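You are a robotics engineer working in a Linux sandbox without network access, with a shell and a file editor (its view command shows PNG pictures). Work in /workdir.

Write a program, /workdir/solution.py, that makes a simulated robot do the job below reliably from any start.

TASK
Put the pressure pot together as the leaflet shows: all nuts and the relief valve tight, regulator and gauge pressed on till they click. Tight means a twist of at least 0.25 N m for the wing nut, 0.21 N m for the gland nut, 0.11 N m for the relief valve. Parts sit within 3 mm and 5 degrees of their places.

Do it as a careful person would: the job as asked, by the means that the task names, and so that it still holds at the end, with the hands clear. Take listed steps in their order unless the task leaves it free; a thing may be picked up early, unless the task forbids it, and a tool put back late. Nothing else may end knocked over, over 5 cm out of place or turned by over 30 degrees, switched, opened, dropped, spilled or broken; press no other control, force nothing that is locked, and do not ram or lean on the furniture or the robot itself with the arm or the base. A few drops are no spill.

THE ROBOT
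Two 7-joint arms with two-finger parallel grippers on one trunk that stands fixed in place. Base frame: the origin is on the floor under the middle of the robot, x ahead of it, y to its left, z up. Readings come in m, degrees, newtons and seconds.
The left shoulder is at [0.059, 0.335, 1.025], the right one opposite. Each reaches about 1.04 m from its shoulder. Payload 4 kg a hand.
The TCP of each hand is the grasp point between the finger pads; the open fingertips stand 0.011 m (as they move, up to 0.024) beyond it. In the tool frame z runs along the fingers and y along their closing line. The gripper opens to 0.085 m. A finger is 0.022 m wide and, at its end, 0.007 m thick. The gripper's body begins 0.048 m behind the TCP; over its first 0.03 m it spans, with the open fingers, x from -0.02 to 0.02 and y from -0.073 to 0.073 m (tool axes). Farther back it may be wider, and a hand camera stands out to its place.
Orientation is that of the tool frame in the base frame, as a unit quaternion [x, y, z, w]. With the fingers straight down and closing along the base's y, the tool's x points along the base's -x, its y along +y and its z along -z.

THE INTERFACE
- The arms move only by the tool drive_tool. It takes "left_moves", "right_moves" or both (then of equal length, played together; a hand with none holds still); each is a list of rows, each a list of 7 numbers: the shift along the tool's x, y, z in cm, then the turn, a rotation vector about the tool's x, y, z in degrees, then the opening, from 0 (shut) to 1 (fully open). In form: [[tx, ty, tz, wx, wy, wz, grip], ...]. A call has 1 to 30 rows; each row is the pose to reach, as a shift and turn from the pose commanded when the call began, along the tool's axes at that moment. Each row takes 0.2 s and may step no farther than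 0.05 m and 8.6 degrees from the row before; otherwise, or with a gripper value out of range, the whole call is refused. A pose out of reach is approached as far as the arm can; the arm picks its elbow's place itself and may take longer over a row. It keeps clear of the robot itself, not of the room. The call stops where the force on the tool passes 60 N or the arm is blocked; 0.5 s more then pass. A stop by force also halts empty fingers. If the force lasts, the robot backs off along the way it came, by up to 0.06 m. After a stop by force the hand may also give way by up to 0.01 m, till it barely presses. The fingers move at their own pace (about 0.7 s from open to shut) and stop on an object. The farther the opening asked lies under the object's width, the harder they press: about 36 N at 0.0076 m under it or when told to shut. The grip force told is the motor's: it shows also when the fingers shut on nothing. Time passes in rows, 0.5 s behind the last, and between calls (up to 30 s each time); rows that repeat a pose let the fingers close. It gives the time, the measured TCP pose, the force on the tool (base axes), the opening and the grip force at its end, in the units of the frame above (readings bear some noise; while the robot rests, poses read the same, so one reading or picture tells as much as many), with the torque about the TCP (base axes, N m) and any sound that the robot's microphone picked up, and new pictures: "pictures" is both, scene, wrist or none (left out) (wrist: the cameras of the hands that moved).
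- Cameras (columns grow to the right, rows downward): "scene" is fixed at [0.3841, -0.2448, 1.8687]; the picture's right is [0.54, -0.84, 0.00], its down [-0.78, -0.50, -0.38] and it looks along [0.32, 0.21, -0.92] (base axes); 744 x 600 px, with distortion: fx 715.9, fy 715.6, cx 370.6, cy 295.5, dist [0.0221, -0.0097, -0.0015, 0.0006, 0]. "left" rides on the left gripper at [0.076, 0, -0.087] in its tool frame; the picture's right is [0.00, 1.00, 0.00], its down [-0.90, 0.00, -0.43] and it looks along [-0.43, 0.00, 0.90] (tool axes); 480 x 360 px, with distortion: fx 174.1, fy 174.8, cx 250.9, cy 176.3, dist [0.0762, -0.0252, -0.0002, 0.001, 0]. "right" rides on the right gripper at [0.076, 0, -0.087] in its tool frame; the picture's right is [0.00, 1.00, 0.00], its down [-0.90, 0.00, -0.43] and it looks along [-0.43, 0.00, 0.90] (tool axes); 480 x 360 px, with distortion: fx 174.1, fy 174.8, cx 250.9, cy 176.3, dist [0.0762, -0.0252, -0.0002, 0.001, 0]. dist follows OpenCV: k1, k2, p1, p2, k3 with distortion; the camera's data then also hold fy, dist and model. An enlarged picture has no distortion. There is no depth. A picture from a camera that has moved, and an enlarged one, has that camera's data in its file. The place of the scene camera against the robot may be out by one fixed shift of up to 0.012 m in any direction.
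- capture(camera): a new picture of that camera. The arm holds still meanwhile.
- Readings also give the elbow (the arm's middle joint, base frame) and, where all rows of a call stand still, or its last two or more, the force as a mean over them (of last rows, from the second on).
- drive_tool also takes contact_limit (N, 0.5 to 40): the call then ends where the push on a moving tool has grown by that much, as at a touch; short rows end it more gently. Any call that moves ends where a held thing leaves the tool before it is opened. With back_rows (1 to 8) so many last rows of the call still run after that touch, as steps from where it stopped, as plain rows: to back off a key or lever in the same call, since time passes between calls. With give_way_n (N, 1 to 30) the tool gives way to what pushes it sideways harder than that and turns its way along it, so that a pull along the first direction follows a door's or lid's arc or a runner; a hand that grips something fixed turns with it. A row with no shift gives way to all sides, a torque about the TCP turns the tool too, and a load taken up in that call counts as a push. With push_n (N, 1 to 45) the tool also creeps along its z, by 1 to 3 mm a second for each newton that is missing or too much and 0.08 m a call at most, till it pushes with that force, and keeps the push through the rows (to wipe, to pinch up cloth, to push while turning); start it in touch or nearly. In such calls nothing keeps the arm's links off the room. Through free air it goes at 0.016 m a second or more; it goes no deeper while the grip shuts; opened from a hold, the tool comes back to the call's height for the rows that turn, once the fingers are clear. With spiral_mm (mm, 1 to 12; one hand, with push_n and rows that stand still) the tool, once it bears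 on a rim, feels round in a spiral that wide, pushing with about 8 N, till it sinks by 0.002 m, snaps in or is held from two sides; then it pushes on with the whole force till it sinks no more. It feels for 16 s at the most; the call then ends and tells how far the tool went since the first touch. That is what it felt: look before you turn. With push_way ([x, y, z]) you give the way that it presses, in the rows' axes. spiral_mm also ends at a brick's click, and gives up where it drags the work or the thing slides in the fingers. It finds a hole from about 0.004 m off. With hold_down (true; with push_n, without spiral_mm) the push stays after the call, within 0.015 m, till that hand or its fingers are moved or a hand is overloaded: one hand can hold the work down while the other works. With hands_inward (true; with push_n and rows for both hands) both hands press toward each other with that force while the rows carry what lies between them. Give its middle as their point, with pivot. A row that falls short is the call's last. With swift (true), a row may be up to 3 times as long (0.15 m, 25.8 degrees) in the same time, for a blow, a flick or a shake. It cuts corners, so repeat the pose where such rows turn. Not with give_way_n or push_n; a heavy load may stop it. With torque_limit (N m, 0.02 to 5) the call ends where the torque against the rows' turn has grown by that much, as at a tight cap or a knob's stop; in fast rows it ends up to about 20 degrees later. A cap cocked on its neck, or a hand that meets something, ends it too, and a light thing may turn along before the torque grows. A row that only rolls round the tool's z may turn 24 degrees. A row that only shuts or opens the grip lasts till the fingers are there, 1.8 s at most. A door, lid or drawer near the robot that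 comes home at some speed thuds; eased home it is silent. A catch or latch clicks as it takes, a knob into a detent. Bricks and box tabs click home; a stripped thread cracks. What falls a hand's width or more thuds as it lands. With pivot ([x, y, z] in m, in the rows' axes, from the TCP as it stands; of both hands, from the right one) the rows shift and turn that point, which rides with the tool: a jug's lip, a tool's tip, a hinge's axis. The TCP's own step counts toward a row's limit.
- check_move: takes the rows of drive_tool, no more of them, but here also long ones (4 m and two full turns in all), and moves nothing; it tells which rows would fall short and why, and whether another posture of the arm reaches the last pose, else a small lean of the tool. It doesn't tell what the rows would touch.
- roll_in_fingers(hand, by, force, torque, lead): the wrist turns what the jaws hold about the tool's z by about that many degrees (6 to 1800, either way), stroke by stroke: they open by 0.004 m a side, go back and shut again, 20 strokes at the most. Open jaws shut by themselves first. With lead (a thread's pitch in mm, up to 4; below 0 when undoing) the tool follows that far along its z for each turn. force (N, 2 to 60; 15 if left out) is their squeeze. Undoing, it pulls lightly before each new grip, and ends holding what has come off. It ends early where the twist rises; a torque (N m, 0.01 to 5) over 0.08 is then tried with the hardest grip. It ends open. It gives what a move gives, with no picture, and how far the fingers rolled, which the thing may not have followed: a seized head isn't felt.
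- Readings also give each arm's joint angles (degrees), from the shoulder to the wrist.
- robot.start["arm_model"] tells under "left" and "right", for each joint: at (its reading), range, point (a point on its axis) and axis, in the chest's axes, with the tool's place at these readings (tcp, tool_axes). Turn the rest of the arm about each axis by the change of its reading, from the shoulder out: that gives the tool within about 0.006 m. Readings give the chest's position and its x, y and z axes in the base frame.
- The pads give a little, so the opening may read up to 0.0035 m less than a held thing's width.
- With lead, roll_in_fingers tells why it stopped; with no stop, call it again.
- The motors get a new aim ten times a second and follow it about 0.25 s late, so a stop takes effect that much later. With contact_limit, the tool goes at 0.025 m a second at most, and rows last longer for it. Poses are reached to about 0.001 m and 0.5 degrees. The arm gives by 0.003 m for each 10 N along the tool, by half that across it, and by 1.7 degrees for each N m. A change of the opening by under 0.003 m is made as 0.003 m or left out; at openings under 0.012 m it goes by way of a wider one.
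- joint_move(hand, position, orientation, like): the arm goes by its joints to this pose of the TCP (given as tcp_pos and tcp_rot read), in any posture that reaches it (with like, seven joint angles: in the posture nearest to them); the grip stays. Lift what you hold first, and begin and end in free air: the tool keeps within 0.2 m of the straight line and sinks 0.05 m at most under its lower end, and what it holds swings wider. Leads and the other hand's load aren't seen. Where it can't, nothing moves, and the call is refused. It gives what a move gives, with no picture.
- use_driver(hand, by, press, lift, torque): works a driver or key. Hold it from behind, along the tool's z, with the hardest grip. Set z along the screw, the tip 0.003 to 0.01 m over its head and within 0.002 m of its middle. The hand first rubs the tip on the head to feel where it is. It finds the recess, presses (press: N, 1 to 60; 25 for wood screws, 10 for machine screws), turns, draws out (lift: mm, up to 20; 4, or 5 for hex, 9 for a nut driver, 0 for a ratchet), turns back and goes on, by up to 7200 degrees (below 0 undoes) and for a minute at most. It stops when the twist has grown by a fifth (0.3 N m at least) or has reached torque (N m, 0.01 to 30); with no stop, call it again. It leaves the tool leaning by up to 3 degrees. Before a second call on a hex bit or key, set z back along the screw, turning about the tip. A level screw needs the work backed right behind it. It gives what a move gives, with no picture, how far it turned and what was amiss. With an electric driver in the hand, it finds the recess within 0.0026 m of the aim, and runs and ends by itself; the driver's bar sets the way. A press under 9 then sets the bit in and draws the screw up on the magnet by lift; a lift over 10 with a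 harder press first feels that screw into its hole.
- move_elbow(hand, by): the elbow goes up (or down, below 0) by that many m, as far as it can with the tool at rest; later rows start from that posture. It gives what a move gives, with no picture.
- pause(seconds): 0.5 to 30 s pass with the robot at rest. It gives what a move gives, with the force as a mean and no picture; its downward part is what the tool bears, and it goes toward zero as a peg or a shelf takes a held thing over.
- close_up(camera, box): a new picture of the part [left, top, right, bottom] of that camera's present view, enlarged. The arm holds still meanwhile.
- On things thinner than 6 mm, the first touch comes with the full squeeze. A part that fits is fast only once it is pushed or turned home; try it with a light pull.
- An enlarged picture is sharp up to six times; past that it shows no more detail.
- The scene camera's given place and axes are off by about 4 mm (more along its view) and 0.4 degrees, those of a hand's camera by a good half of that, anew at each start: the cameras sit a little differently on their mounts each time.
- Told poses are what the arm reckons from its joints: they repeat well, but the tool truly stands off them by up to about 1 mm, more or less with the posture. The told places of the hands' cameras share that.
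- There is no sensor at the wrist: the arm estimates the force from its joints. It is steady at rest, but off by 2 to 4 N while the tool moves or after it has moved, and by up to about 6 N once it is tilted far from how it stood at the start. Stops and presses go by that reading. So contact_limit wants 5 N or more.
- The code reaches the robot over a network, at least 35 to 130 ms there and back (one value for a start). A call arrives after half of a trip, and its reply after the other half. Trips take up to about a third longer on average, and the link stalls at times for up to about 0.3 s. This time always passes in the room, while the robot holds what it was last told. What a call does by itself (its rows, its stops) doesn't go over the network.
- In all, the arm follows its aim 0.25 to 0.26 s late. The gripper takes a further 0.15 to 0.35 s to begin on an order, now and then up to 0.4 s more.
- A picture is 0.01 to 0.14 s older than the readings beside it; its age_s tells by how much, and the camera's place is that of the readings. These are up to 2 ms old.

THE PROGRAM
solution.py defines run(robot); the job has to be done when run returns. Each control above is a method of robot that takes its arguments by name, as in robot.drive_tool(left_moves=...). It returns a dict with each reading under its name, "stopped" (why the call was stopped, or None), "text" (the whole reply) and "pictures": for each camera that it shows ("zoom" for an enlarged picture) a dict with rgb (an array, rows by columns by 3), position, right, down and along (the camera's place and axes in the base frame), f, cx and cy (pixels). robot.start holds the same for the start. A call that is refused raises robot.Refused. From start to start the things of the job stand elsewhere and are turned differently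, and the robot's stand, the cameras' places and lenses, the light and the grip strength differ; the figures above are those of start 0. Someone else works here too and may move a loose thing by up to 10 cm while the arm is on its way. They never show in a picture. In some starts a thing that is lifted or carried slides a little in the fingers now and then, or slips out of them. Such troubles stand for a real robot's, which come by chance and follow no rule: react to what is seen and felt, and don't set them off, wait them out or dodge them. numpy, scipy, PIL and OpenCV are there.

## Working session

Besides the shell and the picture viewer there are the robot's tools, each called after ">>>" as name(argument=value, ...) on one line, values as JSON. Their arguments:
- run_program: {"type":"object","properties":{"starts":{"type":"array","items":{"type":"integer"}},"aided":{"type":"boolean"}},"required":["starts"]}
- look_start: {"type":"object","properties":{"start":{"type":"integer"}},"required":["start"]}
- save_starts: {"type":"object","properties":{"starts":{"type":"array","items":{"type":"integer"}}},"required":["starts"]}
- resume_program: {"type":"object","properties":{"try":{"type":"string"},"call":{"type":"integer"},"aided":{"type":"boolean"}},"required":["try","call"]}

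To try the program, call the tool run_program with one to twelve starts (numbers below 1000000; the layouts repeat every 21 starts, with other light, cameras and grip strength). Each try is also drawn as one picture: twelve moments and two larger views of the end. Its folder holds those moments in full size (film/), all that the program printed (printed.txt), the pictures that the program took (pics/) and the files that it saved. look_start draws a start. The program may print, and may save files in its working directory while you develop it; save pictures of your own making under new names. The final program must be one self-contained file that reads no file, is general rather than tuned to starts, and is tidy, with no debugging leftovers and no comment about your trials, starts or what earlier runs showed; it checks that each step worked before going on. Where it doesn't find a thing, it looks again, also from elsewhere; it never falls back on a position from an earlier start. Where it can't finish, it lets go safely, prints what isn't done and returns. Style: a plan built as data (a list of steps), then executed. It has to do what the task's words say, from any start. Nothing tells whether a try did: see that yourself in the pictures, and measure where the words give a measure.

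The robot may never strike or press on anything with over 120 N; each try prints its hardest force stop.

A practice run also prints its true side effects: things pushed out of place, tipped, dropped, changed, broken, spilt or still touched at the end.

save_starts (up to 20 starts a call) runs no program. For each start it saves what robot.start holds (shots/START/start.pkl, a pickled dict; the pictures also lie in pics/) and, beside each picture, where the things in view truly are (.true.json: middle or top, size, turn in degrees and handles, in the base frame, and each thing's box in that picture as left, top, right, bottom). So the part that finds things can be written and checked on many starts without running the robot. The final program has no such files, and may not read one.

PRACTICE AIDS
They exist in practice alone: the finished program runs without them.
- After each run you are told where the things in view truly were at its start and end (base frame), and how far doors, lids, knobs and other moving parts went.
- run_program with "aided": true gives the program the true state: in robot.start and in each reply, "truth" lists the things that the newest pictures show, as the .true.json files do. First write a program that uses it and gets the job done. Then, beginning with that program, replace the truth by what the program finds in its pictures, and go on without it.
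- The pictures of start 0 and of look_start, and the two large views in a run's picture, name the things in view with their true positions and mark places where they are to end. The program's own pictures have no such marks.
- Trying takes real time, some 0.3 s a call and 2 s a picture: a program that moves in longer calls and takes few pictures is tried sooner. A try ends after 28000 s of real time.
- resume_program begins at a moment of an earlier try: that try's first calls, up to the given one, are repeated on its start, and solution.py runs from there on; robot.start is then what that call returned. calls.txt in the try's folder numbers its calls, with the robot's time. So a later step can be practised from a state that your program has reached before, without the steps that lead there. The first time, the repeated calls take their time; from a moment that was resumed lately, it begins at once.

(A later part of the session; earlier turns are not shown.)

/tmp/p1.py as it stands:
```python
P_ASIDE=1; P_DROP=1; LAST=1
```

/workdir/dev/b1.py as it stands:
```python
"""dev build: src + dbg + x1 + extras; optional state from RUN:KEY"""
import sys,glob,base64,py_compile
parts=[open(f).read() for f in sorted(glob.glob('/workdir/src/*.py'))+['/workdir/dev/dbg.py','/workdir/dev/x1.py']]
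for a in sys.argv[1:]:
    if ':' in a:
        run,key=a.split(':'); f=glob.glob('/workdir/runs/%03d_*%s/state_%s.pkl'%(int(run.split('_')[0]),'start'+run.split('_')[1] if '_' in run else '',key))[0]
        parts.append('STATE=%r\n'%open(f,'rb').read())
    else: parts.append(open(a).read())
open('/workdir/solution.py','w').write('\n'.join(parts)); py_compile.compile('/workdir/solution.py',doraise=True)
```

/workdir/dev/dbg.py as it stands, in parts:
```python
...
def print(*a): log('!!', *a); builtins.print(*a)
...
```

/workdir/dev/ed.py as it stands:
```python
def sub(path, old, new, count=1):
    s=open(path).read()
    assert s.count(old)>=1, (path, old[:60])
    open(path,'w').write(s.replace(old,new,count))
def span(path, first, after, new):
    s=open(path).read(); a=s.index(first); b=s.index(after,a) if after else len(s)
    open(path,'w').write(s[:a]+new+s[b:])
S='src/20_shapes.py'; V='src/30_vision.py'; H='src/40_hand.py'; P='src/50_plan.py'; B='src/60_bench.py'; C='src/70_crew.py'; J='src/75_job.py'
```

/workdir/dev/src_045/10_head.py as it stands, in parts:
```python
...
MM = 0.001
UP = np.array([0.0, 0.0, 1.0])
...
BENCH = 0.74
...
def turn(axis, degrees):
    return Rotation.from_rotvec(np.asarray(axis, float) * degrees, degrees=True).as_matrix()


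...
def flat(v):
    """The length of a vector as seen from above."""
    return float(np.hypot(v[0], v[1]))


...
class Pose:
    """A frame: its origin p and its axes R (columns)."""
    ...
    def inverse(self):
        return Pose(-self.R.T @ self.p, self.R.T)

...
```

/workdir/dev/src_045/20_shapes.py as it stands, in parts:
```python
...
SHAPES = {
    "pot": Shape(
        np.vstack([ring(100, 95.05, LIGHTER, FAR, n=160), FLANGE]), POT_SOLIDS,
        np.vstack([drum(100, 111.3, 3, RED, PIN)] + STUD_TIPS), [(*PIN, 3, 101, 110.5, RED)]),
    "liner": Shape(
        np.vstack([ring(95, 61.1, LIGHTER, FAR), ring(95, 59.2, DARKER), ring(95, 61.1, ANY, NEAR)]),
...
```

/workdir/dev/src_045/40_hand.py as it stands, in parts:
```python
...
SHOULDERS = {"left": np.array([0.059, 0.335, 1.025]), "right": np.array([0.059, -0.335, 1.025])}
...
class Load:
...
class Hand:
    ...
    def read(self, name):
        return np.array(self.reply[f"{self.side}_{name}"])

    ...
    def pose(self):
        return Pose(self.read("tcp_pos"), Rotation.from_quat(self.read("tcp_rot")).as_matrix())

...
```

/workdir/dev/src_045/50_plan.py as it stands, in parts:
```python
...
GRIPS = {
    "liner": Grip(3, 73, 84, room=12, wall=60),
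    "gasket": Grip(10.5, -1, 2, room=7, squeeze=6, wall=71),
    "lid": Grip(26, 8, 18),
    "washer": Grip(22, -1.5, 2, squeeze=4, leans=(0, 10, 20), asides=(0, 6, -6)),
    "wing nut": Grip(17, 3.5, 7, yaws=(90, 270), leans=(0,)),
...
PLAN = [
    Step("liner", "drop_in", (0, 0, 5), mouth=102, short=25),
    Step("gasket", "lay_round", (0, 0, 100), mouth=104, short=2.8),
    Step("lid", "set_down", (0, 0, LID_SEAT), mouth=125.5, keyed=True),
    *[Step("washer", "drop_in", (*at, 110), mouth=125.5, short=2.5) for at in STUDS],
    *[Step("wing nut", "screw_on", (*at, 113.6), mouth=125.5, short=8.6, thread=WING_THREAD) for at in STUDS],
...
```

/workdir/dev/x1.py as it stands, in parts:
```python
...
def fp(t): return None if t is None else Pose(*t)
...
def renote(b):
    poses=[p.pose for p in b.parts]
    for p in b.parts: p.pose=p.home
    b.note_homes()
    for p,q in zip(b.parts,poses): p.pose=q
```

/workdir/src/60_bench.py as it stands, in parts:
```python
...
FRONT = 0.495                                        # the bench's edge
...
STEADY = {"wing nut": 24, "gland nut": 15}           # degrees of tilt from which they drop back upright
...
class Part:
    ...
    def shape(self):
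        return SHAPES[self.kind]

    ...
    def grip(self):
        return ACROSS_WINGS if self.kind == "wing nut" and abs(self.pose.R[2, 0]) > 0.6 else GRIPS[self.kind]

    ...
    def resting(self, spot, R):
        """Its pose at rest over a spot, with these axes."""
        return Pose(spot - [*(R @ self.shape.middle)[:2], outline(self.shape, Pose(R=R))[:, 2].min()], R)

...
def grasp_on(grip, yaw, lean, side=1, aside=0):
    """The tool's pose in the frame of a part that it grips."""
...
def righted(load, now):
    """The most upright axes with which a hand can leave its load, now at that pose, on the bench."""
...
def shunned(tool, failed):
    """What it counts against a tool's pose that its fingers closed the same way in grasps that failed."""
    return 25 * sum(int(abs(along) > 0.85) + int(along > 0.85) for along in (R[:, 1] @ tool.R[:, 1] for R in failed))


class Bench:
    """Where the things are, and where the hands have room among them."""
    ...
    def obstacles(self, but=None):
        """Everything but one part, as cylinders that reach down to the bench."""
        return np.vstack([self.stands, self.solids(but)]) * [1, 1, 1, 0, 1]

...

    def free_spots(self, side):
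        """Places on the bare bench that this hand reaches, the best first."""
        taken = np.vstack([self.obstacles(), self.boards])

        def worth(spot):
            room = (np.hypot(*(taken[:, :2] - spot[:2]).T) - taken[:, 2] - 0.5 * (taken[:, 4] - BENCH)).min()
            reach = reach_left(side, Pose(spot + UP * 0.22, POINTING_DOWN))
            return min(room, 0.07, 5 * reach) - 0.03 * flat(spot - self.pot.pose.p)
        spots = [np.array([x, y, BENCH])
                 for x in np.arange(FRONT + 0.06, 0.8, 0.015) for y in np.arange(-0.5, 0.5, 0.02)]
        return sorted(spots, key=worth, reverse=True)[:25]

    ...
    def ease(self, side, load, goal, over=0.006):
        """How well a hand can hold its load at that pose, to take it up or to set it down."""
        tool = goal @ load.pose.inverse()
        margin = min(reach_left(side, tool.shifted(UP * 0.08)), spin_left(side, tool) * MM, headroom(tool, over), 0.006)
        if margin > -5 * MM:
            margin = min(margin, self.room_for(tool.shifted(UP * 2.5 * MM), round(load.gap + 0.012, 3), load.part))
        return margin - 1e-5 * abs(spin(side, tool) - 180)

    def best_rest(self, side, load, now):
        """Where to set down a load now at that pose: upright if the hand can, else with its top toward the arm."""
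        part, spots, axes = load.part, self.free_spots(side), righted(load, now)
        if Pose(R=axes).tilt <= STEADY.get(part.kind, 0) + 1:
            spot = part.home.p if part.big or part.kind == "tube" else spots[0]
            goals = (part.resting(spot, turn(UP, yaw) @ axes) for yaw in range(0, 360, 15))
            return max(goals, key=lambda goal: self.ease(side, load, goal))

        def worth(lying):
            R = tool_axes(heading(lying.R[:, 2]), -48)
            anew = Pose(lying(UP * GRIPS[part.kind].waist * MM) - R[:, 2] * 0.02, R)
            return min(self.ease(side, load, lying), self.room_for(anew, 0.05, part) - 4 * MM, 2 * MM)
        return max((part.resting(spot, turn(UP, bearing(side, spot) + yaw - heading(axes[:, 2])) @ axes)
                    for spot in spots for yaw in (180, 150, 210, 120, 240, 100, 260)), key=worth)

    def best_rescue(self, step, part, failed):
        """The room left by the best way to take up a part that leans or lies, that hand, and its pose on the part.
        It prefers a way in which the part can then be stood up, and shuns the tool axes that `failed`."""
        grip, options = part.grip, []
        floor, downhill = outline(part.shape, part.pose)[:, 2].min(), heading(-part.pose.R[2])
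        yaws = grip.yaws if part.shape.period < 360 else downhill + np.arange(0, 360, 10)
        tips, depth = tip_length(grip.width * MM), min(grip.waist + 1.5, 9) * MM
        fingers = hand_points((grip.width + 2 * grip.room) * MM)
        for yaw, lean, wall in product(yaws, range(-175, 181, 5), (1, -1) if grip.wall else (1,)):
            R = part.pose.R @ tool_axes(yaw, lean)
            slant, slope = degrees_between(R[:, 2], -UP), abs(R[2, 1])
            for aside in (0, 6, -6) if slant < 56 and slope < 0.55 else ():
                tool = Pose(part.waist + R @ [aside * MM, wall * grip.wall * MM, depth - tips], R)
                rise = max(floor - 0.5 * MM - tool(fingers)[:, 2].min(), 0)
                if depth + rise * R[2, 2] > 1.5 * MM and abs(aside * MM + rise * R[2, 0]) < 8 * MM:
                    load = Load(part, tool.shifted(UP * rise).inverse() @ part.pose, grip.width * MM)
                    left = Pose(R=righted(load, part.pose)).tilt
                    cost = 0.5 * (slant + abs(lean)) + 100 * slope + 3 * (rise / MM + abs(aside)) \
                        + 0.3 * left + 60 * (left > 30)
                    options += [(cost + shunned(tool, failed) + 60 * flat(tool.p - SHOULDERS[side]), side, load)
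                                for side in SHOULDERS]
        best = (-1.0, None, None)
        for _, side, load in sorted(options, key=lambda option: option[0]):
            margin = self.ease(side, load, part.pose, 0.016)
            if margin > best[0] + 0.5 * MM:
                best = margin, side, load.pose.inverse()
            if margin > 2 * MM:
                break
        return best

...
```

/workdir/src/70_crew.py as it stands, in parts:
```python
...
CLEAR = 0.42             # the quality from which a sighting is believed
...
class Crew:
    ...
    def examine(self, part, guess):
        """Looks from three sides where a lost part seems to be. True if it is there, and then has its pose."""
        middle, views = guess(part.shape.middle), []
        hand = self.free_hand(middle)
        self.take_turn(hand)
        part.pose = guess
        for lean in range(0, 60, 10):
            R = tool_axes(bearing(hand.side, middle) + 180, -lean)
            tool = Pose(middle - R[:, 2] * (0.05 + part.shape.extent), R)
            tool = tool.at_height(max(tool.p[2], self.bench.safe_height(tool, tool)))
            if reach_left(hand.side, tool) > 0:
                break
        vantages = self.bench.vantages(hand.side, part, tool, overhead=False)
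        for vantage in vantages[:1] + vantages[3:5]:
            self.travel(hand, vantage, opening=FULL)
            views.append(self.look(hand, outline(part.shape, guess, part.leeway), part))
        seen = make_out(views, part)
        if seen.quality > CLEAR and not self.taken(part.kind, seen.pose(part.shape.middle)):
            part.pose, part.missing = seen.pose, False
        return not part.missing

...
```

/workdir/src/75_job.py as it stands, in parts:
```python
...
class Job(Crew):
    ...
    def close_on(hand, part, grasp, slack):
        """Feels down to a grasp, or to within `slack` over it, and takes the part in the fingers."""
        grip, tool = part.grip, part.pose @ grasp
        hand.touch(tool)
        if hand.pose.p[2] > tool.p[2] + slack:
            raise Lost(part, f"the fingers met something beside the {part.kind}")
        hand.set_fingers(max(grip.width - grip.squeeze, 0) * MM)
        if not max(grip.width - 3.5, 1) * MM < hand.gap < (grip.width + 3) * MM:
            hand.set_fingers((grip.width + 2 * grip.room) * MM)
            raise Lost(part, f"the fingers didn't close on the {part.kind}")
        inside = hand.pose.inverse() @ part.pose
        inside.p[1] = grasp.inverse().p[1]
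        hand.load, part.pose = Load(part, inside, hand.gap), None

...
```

```bash
cd /workdir && python3 - <<'E'
exec(open('dev/ed.py').read())
sub(B,'''    def free_spots(self, side):
        """Places on the bare bench that this hand reaches, the best first."""
        taken = np.vstack([self.obstacles(), self.boards])
''','''    def free_spots(self, side, part):
        """Places for a part on the bare bench that this hand reaches, the best first."""
        taken, bulk = np.vstack([self.obstacles(), self.boards]), part.big * (part.shape.radius - 0.03)
''')
sub(B,'''            return min(room, 0.07, 5 * reach) - 0.03 * flat(spot - self.pot.pose.p)
        spots = [np.array([x, y, BENCH])
                 for x in np.arange(FRONT + 0.06, 0.8, 0.015) for y in np.arange(-0.5, 0.5, 0.02)]
''','''            return min(room - bulk, 0.07, 5 * reach + 4 * bulk) - 0.03 * flat(spot - self.pot.pose.p)
        spots = [np.array([x, y, BENCH])
                 for x in np.arange(FRONT + 0.06 + bulk, 0.8, 0.015) for y in np.arange(-0.5, 0.5, 0.02)]
''')
sub(B,'''        part, spots, axes = load.part, self.free_spots(side), righted(load, now)
        if Pose(R=axes).tilt <= STEADY.get(part.kind, 0) + 1:
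            spot = part.home.p if part.big or part.kind == "tube" else spots[0]
            goals = (part.resting(spot, turn(UP, yaw) @ axes) for yaw in range(0, 360, 15))
            return max(goals, key=lambda goal: self.ease(side, load, goal))
''','''        part, spots, axes = load.part, self.free_spots(side, load.part), righted(load, now)
        if Pose(R=axes).tilt <= STEADY.get(part.kind, 0) + 1:
            for spot in [part.home.p] if part.kind == "tube" else [part.home.p] * part.big + spots[:1]:
                goal = max((part.resting(spot, turn(UP, yaw) @ axes) for yaw in range(0, 360, 15)),
                           key=lambda goal: self.ease(side, load, goal))
                if self.ease(side, load, goal) > -5 * MM:
                    break
            return goal
''')
sub(B,'''                        + 0.3 * left + 60 * (left > 30)
                    options += [(cost + shunned(tool, failed) + 60 * flat(tool.p - SHOULDERS[side]), side, load)
                                for side in SHOULDERS]
''','''                        + 0.3 * left + 60 * (left > 30) + shunned(tool, failed)
                    options += [(cost + 60 * flat(tool.p - at) + 200 * part.big * flat(part.home.p - at), side, load)
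                                for side, at in SHOULDERS.items()]
''')
sub(J,'''< hand.gap < (grip.width + 3) * MM:''','''< hand.gap < (grip.width + (5 if grip.wall else 3)) * MM:''')
sub(C,'''        if seen.quality > CLEAR and not self.taken(part.kind, seen.pose(part.shape.middle)):''','''        clear = CLEAR + 0.1 * (part.shape.extent > 0.05)         # long edges are easily matched by chance
        if seen.quality > clear and not self.taken(part.kind, seen.pose(part.shape.middle)):''')
E
awk 'length>120 {print FILENAME": "FNR": "length}' src/*
cat > /tmp/t_rest.py <<'E'
import glob,sys,os
os.chdir('/tmp')
src='\n'.join(open(f).read() for f in sorted(glob.glob('/workdir/src/*.py')))
exec(src); import pickle
exec(open('/workdir/dev/x1.py').read())
print({k:(round(s.extent,3),round(s.radius,3)) for k,s in SHAPES.items()})
for f in sorted(glob.glob('/workdir/runs/049_*/state_0.pkl')):
    st=pickle.load(open(f,'rb'))
    for i,kind in enumerate(('liner','gasket','lid')):
        b=Bench(); b.pot.kind=st['pot'][0]; b.pot.pose=fp(st['pot'][1]); b.pot.missing=False
        b.parts=[Part(k,fp(a),False,fp(h[0]),fp(c)) for k,a,c,*h in st['parts']]; renote(b)
        for j in range(i): b.parts[j].pose=None; b.parts[j].seat=Pose(np.array(PLAN[j].at)*MM)
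        part=b.parts[i]; part.pose=None
        out=[]
        for side in SHOULDERS:
            for lean in (0,25):
                load=Load(part,grasp_on(GRIPS[kind],0,lean).inverse(),GRIPS[kind].width*MM)
                g=b.best_rest(side,load,Pose(b.deck))
                o=np.vstack([b.obstacles(),b.boards]); room=(np.hypot(*(o[:,:2]-g.p[:2]).T)-o[:,2]).min()-part.shape.radius
                out.append('%s%d %s e%.0f r%.0f'%(side[0],lean,'home' if flat(g.p-part.home.p)<0.01 else '(%.0f %.0f)'%tuple(g.p[:2]*1000),b.ease(side,load,g)*1000,room*1000))
        print(f.split('/')[3],kind,' | '.join(out))
E
OMP_NUM_THREADS=1 OPENBLAS_NUM_THREADS=1 python3 /tmp/t_rest.py
```

```text
{'pot': (0.113, 0.095), 'liner': (0.077, 0.06), 'gasket': (0.076, 0.076), 'lid': (0.097, 0.095), 'closed pot': (0.117, 0.095), 'washer': (0.011, 0.011), 'wing nut': (0.021, 0.019), 'tube': (0.077, 0.009), 'gland nut': (0.017, 0.015), 'valve': (0.021, 0.01), 'regulator': (0.04, 0.027), 'gauge': (0.027, 0.021)}
049_start204 liner l0 (736 480) e6 r26 | l25 (736 480) e5 r26 | r0 home e6 r35 | r25 home e5 r35
049_start204 gasket l0 (736 480) e6 r10 | l25 (736 480) e5 r10 | r0 home e6 r-187 | r25 home e5 r-187
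049_start204 lid l0 home e6 r35 | l25 home e5 r35 | r0 (770 -180) e-8 r26 | r25 (770 -180) e5 r26
049_start205 liner l0 (736 460) e6 r46 | l25 (736 460) e5 r46 | r0 home e6 r18 | r25 home e5 r18
049_start205 gasket l0 (751 480) e6 r45 | l25 (751 480) e5 r45 | r0 home e6 r-187 | r25 home e5 r-187
049_start205 lid l0 (785 300) e-7 r53 | l25 home e5 r56 | r0 (785 -200) e-18 r18 | r25 (785 -200) e5 r18
049_start206 liner l0 (736 480) e6 r39 | l25 (736 480) e5 r39 | r0 (736 -160) e6 r28 | r25 home e5 r58
049_start206 gasket l0 (736 480) e6 r23 | l25 (736 480) e5 r23 | r0 home e6 r-187 | r25 home e5 r-187
049_start206 lid l0 home e6 r39 | l25 home e5 r39 | r0 (770 -160) e-12 r27 | r25 (770 -160) e5 r27
049_start208 liner l0 (750 480) e6 r51 | l25 (750 480) e5 r51 | r0 home e6 r-0 | r25 home e5 r-0
049_start208 gasket l0 (766 480) e6 r51 | l25 (766 480) e5 r51 | r0 home e6 r-187 | r25 home e5 r-187
049_start208 lid l0 home e6 r15 | l25 home e5 r15 | r0 (620 -500) e6 r13 | r25 (620 -500) e6 r13
049_start210 liner l0 (736 480) e6 r67 | l25 (736 480) e5 r67 | r0 home e6 r35 | r25 home e5 r35
049_start210 gasket l0 (751 480) e6 r48 | l25 (751 480) e5 r48 | r0 home e5 r-187 | r25 home e5 r-187
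049_start210 lid l0 home e-10 r63 | l25 home e5 r72 | r0 (770 -160) e-12 r17 | r25 (770 -160) e5 r17
049_start211 liner l0 (720 120) e6 r-6 | l25 (720 120) e5 r-6 | r0 home e-2 r4 | r25 home e5 r4
049_start211 gasket l0 (736 100) e5 r-8 | l25 (736 100) e5 r-8 | r0 home e6 r-187 | r25 home e5 r-187
049_start211 lid l0 home e-3 r8 | l25 home e5 r8 | r0 (770 -160) e-12 r16 | r25 (770 -160) e5 r16
```

View /workdir/start0/pics/000_scene.png

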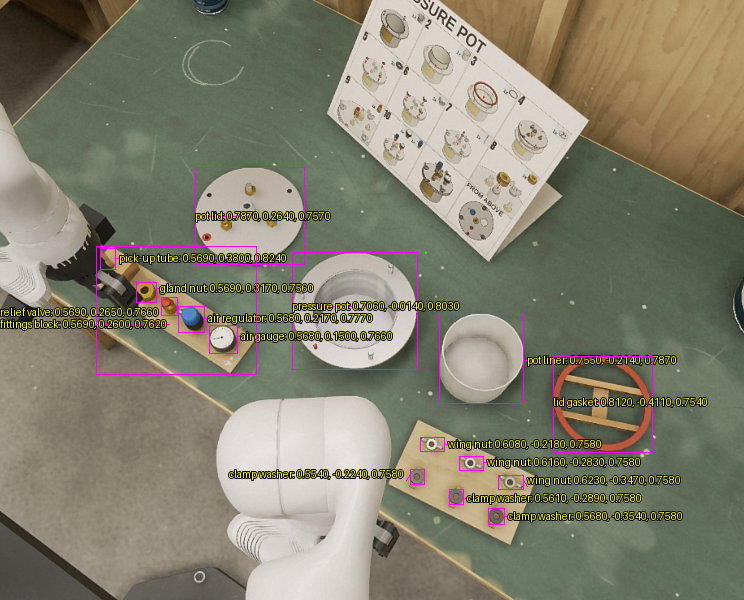

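```bash
cd /workdir && python3 - <<'E'
import json,numpy as np
d=json.load(open('start0/pics/000_scene.json'))
print({k:v for k,v in d.items() if k in('position','right','down','along','f','cx','cy')})
P=np.array(d['position']);R=np.array([d['right'],d['down'],d['along']])
for x in (0.495,0.75,1.0):
  print([tuple(np.round((lambda q:q[:2]/q[2]*d['f']+[d['cx'],d['cy']])(R@(np.array([x,y,0.74])-P))).astype(int).tolist()) for y in (-0.6,-0.5,0.5,0.6)])
E
```

```text
{'position': [0.3841, -0.2448, 1.8687], 'right': [0.5414, -0.8408, 0.0], 'down': [-0.7771, -0.5004, -0.3818], 'along': [0.321, 0.2067, -0.9242], 'f': 715.9, 'cx': 370.6, 'cy': 295.5}
[(626, 668), (562, 625), (42, 279), (-1, 251)]
[(698, 509), (637, 473), (137, 172), (96, 147)]
[(758, 375), (701, 344), (220, 80), (180, 58)]
```

```bash
cd /workdir && printf 'P_ASIDE=1; P_DROP=1; LAST=3\n' > /tmp/p1.py
python3 dev/b1.py /tmp/p1.py dev/slip2.py
```

```text
(no output)
```

>>> run_program(starts=[204,206,208,211,207,209], aided=true)

```text
start 204: the program ran to its end; ended at 752 s after 427 calls; force stops 0; side effects: none; picture: runs/050_start204/film.png
truly, at the start (base frame, m): pressure pot middle [0.68, -0.006, 0.803], turned -96.0 degrees; pot liner middle [0.746, -0.206, 0.787], turned -100.0 degrees; lid gasket middle [0.757, -0.421, 0.754], turned -120.0 degrees; pot lid middle [0.753, 0.296, 0.757], turned -83.0 degrees; pick-up tube middle [0.583, 0.384, 0.824], turned -96.0 degrees; clamp washer middle [0.54, -0.199, 0.758], turned -85.0 degrees; clamp washer middle [0.545, -0.264, 0.758], turned -85.0 degrees; clamp washer middle [0.55, -0.329, 0.758], turned -85.0 degrees; wing nut middle [0.595, -0.195, 0.758], turned -85.0 degrees; wing nut middle [0.6, -0.259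, 0.758], turned -85.0 degrees; wing nut middle [0.605, -0.324, 0.758], turned -85.0 degrees; gland nut middle [0.576, 0.321, 0.756], turned -96.0 degrees; relief valve middle [0.571, 0.27, 0.766], turned -96.0 degrees; air regulator middle [0.565, 0.221, 0.777], turned -96.0 degrees; air gauge middle [0.558, 0.155, 0.766], turned -96.0 degrees; nut board middle [0.573, -0.262, 0.748], turned -85.0 degrees
truly, at the end (base frame, m): pressure pot middle [0.664, -0.072, 0.803], turned -93.0 degrees; pot liner middle [0.664, -0.074, 0.792], turned -140.0 degrees; lid gasket middle [0.664, -0.074, 0.842], turned -146.0 degrees; pot lid middle [0.664, -0.073, 0.861], turned -92.0 degrees; pick-up tube middle [0.583, 0.384, 0.824], turned -96.0 degrees; clamp washer middle [0.54, -0.199, 0.758], turned -85.0 degrees; clamp washer middle [0.545, -0.264, 0.758], turned -85.0 degrees; clamp washer middle [0.55, -0.329, 0.758], turned -85.0 degrees; wing nut middle [0.595, -0.195, 0.758], turned -85.0 degrees; wing nut middle [0.6, -0.259, 0.758], turned -85.0 degrees; wing nut middle [0.605, -0.324, 0.758], turned -85.0 degrees; gland nut middle [0.576, 0.321, 0.756], turned -96.0 degrees; relief valve middle [0.571, 0.27, 0.766], turned -96.0 degrees; air regulator middle [0.565, 0.221, 0.777], turned -96.0 degrees; air gauge middle [0.558, 0.155, 0.766], turned -96.0 degrees; fittings block middle [0.57, 0.265, 0.762], turned -96.0 degrees
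trouble: the liner slipped out of the fingers
trouble: the gasket slipped out of the fingers
trouble: the pot isn't where it was
trouble: the pot isn't where it was
trouble: the fingers didn't close on the gasket
trouble: the gasket slipped out of the fingers
trouble: the lid slipped out of the fingers

start 206: the program ran to its end; ended at 848 s after 460 calls; force stops 0; side effects: none; picture: runs/050_start206/film.png
truly, at the start (base frame, m): pressure pot middle [0.764, 0.017, 0.803], turned -93.0 degrees; pot liner middle [0.869, -0.199, 0.787], turned -75.0 degrees; lid gasket middle [0.748, -0.393, 0.754], turned -87.0 degrees; pot lid middle [0.764, 0.289, 0.757], turned -104.0 degrees; pick-up tube middle [0.584, 0.376, 0.824], turned -90.0 degrees; clamp washer middle [0.543, -0.2, 0.758], turned -83.0 degrees; clamp washer middle [0.551, -0.264, 0.758], turned -83.0 degrees; clamp washer middle [0.56, -0.329, 0.758], turned -83.0 degrees; wing nut middle [0.598, -0.193, 0.758], turned -83.0 degrees; wing nut middle [0.606, -0.257, 0.758], turned -83.0 degrees; wing nut middle [0.614, -0.322, 0.758], turned -83.0 degrees; gland nut middle [0.583, 0.313, 0.756], turned -90.0 degrees; relief valve middle [0.583, 0.261, 0.766], turned -90.0 degrees; air regulator middle [0.583, 0.213, 0.777], turned -90.0 degrees; air gauge middle [0.583, 0.146, 0.766], turned -90.0 degrees; fittings block middle [0.583, 0.256, 0.762], turned -90.0 degrees
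truly, at the end (base frame, m): pressure pot middle [0.597, 0.077, 0.803], turned -100.0 degrees; pot liner middle [0.597, 0.078, 0.792], turned -71.0 degrees; lid gasket middle [0.538, 0.074, 0.843], turned -62.0 degrees; pot lid middle [0.764, 0.289, 0.757], turned -104.0 degrees; pick-up tube middle [0.584, 0.415, 0.824], turned -87.0 degrees; clamp washer middle [0.543, -0.2, 0.758], turned -83.0 degrees; clamp washer middle [0.551, -0.264, 0.758], turned -83.0 degrees; clamp washer middle [0.56, -0.329, 0.758], turned -83.0 degrees; wing nut middle [0.598, -0.193, 0.758], turned -83.0 degrees; wing nut middle [0.606, -0.257, 0.758], turned -83.0 degrees; wing nut middle [0.614, -0.322, 0.758], turned -83.0 degrees; gland nut middle [0.587, 0.352, 0.756], turned -87.0 degrees; relief valve middle [0.589, 0.3, 0.766], turned -87.0 degrees; air regulator middle [0.592, 0.252, 0.777], turned -87.0 degrees; air gauge middle [0.595, 0.185, 0.766], turned -87.0 degrees; fittings block middle [0.589, 0.295, 0.762], turned -87.0 degrees
trouble: the liner isn't where it was
trouble: the liner slipped out of the fingers
trouble: the gasket slipped out of the fingers
trouble: the pot isn't where it was
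trouble: the pot isn't where it was
trouble: the pot isn't where it was
trouble: the pot isn't where it was
trouble: the pot isn't where it was
trouble: the pot isn't where it was
trouble: the pot isn't where it was
trouble: the pot isn't where it was
trouble: the pot isn't where it was
trouble: the pot isn't where it was
trouble: the pot isn't where it was
FAILED

start 208: the program ran to its end; ended at 562 s after 338 calls; force stops 0; side effects: none; picture: runs/050_start208/film.png
truly, at the start (base frame, m): pressure pot middle [0.763, -0.016, 0.803], turned -101.0 degrees; pot liner middle [0.765, -0.219, 0.787], turned -87.0 degrees; lid gasket middle [0.806, -0.386, 0.754], turned -86.0 degrees; pot lid middle [0.757, 0.216, 0.757], turned -93.0 degrees; pick-up tube middle [0.604, 0.43, 0.824], turned -95.0 degrees; clamp washer middle [0.587, -0.193, 0.758], turned -88.0 degrees; clamp washer middle [0.59, -0.258, 0.758], turned -88.0 degrees; clamp washer middle [0.592, -0.323, 0.758], turned -88.0 degrees; wing nut middle [0.642, -0.191, 0.758], turned -88.0 degrees; wing nut middle [0.645, -0.256, 0.758], turned -88.0 degrees; wing nut middle [0.647, -0.321, 0.758], turned -88.0 degrees; gland nut middle [0.599, 0.367, 0.756], turned -95.0 degrees; relief valve middle [0.595, 0.315, 0.766], turned -95.0 degrees; air regulator middle [0.591, 0.267, 0.777], turned -95.0 degrees; air gauge middle [0.586, 0.201, 0.766], turned -95.0 degrees; fittings block middle [0.595, 0.31, 0.762], turned -95.0 degrees
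truly, at the end (base frame, m): pressure pot middle [0.577, -0.001, 0.803], turned -101.0 degrees; pot liner middle [0.578, -0.001, 0.792], turned 106.0 degrees; lid gasket middle [0.577, 0.0, 0.842], turned 9.0 degrees; pot lid middle [0.576, -0.001, 0.861], turned -101.0 degrees; pick-up tube middle [0.604, 0.43, 0.824], turned -95.0 degrees; clamp washer middle [0.587, -0.193, 0.758], turned -88.0 degrees; clamp washer middle [0.59, -0.258, 0.758], turned -88.0 degrees; clamp washer middle [0.592, -0.323, 0.758], turned -88.0 degrees; wing nut middle [0.642, -0.191, 0.758], turned -88.0 degrees; wing nut middle [0.645, -0.256, 0.758], turned -88.0 degrees; wing nut middle [0.647, -0.321, 0.758], turned -88.0 degrees; gland nut middle [0.599, 0.367, 0.756], turned -95.0 degrees; relief valve middle [0.595, 0.315, 0.766], turned -95.0 degrees; air regulator middle [0.591, 0.267, 0.777], turned -95.0 degrees; air gauge middle [0.586, 0.201, 0.766], turned -95.0 degrees; fittings block middle [0.595, 0.31, 0.762], turned -95.0 degrees
trouble: the liner slipped out of the fingers
trouble: the gasket slipped out of the fingers
trouble: the lid slipped out of the fingers

start 211: the program ran to its end; ended at 548 s after 336 calls; force stops 0; side effects: none; picture: runs/050_start211/film.png
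truly, at the start (base frame, m): pressure pot middle [0.672, -0.01, 0.803], turned -75.0 degrees; pot liner middle [0.815, -0.222, 0.787], turned -91.0 degrees; lid gasket middle [0.789, -0.395, 0.754], turned -97.0 degrees; pot lid middle [0.779, 0.258, 0.757], turned -88.0 degrees; pick-up tube middle [0.626, 0.429, 0.824], turned -94.0 degrees; clamp washer middle [0.557, -0.217, 0.758], turned -80.0 degrees; clamp washer middle [0.569, -0.281, 0.758], turned -80.0 degrees; clamp washer middle [0.581, -0.345, 0.758], turned -80.0 degrees; wing nut middle [0.612, -0.207, 0.758], turned -80.0 degrees; wing nut middle [0.623, -0.271, 0.758], turned -80.0 degrees; wing nut middle [0.635, -0.335, 0.758], turned -80.0 degrees; gland nut middle [0.622, 0.366, 0.756], turned -94.0 degrees; relief valve middle [0.618, 0.314, 0.766], turned -94.0 degrees; air regulator middle [0.615, 0.266, 0.777], turned -94.0 degrees; air gauge middle [0.611, 0.199, 0.766], turned -94.0 degrees; nut board middle [0.597, -0.276, 0.748], turned -80.0 degrees
truly, at the end (base frame, m): pressure pot middle [0.576, -0.02, 0.803], turned -77.0 degrees; pot liner middle [0.577, -0.02, 0.792], turned -37.0 degrees; lid gasket middle [0.576, -0.021, 0.842], turned -69.0 degrees; pot lid middle [0.576, -0.02, 0.861], turned -77.0 degrees; pick-up tube middle [0.626, 0.429, 0.824], turned -94.0 degrees; clamp washer middle [0.557, -0.217, 0.758], turned -80.0 degrees; clamp washer middle [0.569, -0.281, 0.758], turned -80.0 degrees; clamp washer middle [0.581, -0.345, 0.758], turned -80.0 degrees; wing nut middle [0.612, -0.207, 0.758], turned -80.0 degrees; wing nut middle [0.623, -0.271, 0.758], turned -80.0 degrees; wing nut middle [0.635, -0.335, 0.758], turned -80.0 degrees; gland nut middle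 [0.622, 0.366, 0.756], turned -94.0 degrees; relief valve middle [0.618, 0.314, 0.766], turned -94.0 degrees; air regulator middle [0.615, 0.266, 0.777], turned -94.0 degrees; air gauge middle [0.611, 0.199, 0.766], turned -94.0 degrees; fittings block middle [0.618, 0.309, 0.762], turned -94.0 degrees
trouble: the liner slipped out of the fingers
trouble: the gasket slipped out of the fingers
trouble: the lid slipped out of the fingers

start 207: the program ran to its end; ended at 659 s after 393 calls; force stops 0; side effects: none; picture: runs/050_start207/film.png
truly, at the start (base frame, m): pressure pot middle [0.68, -0.018, 0.803], turned -82.0 degrees; pot liner middle [0.755, -0.213, 0.787], turned -85.0 degrees; lid gasket middle [0.827, -0.379, 0.754], turned -85.0 degrees; pot lid middle [0.826, 0.257, 0.757], turned -85.0 degrees; pick-up tube middle [0.595, 0.432, 0.824], turned -75.0 degrees; clamp washer middle [0.558, -0.212, 0.758], turned -84.0 degrees; clamp washer middle [0.564, -0.277, 0.758], turned -84.0 degrees; clamp washer middle [0.571, -0.342, 0.758], turned -84.0 degrees; wing nut middle [0.612, -0.207, 0.758], turned -84.0 degrees; wing nut middle [0.619, -0.271, 0.758], turned -84.0 degrees; wing nut middle [0.626, -0.336, 0.758], turned -84.0 degrees; gland nut middle [0.611, 0.371, 0.756], turned -75.0 degrees; relief valve middle [0.625, 0.321, 0.766], turned -75.0 degrees; air regulator middle [0.637, 0.274, 0.777], turned -75.0 degrees; air gauge middle [0.655, 0.21, 0.766], turned -75.0 degrees; nut board middle [0.592, -0.274, 0.748], turned -84.0 degrees
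truly, at the end (base frame, m): pressure pot middle [0.576, -0.018, 0.803], turned -82.0 degrees; pot liner middle [0.576, -0.019, 0.792], turned -77.0 degrees; lid gasket middle [0.576, -0.018, 0.842], turned 34.0 degrees; pot lid middle [0.576, -0.018, 0.861], turned -82.0 degrees; pick-up tube middle [0.595, 0.432, 0.824], turned -75.0 degrees; clamp washer middle [0.558, -0.212, 0.758], turned -84.0 degrees; clamp washer middle [0.564, -0.277, 0.758], turned -84.0 degrees; clamp washer middle [0.571, -0.342, 0.758], turned -84.0 degrees; wing nut middle [0.612, -0.207, 0.758], turned -84.0 degrees; wing nut middle [0.619, -0.271, 0.758], turned -84.0 degrees; wing nut middle [0.626, -0.336, 0.758], turned -84.0 degrees; gland nut middle [0.611, 0.371, 0.756], turned -75.0 degrees; relief valve middle [0.625, 0.321, 0.766], turned -75.0 degrees; air regulator middle [0.637, 0.274, 0.777], turned -75.0 degrees; air gauge middle [0.655, 0.21, 0.766], turned -75.0 degrees; fittings block middle [0.626, 0.316, 0.762], turned -75.0 degrees
trouble: the liner slipped out of the fingers
trouble: the gasket can't be made out in the fingers
trouble: the gasket slipped out of the fingers
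trouble: the lid slipped out of the fingers

start 209: the program ran to its end; ended at 614 s after 359 calls; force stops 0; side effects: none; picture: runs/050_start209/film.png
truly, at the start (base frame, m): pressure pot middle [0.695, -0.003, 0.803], turned -82.0 degrees; pot liner middle [0.818, -0.215, 0.787], turned -93.0 degrees; lid gasket middle [0.817, -0.414, 0.754], turned -78.0 degrees; pot lid middle [0.762, 0.263, 0.757], turned -79.0 degrees; pick-up tube middle [0.585, 0.429, 0.824], turned -88.0 degrees; clamp washer middle [0.551, -0.207, 0.758], turned -88.0 degrees; clamp washer middle [0.554, -0.272, 0.758], turned -88.0 degrees; clamp washer middle [0.556, -0.337, 0.758], turned -88.0 degrees; wing nut middle [0.606, -0.205, 0.758], turned -88.0 degrees; wing nut middle [0.609, -0.27, 0.758], turned -88.0 degrees; wing nut middle [0.611, -0.335, 0.758], turned -88.0 degrees; gland nut middle [0.587, 0.366, 0.756], turned -88.0 degrees; relief valve middle [0.589, 0.314, 0.766], turned -88.0 degrees; air regulator middle [0.59, 0.265, 0.777], turned -88.0 degrees; air gauge middle [0.592, 0.199, 0.766], turned -88.0 degrees; nut board middle [0.582, -0.271, 0.748], turned -88.0 degrees
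truly, at the end (base frame, m): pressure pot middle [0.575, -0.017, 0.803], turned -82.0 degrees; pot liner middle [0.576, -0.017, 0.792], turned -69.0 degrees; lid gasket middle [0.574, -0.018, 0.842], turned -136.0 degrees; pot lid middle [0.575, -0.018, 0.861], turned -82.0 degrees; pick-up tube middle [0.585, 0.429, 0.824], turned -88.0 degrees; clamp washer middle [0.551, -0.207, 0.758], turned -88.0 degrees; clamp washer middle [0.554, -0.272, 0.758], turned -88.0 degrees; clamp washer middle [0.556, -0.337, 0.758], turned -88.0 degrees; wing nut middle [0.606, -0.205, 0.758], turned -88.0 degrees; wing nut middle [0.609, -0.27, 0.758], turned -88.0 degrees; wing nut middle [0.611, -0.335, 0.758], turned -88.0 degrees; gland nut middle [0.587, 0.366, 0.756], turned -88.0 degrees; relief valve middle [0.589, 0.314, 0.766], turned -88.0 degrees; air regulator middle [0.59, 0.265, 0.777], turned -88.0 degrees; air gauge middle [0.592, 0.199, 0.766], turned -88.0 degrees; fittings block middle [0.589, 0.309, 0.762], turned -88.0 degrees
trouble: the liner slipped out of the fingers
trouble: the gasket slipped out of the fingers
trouble: the lid slipped out of the fingers
```

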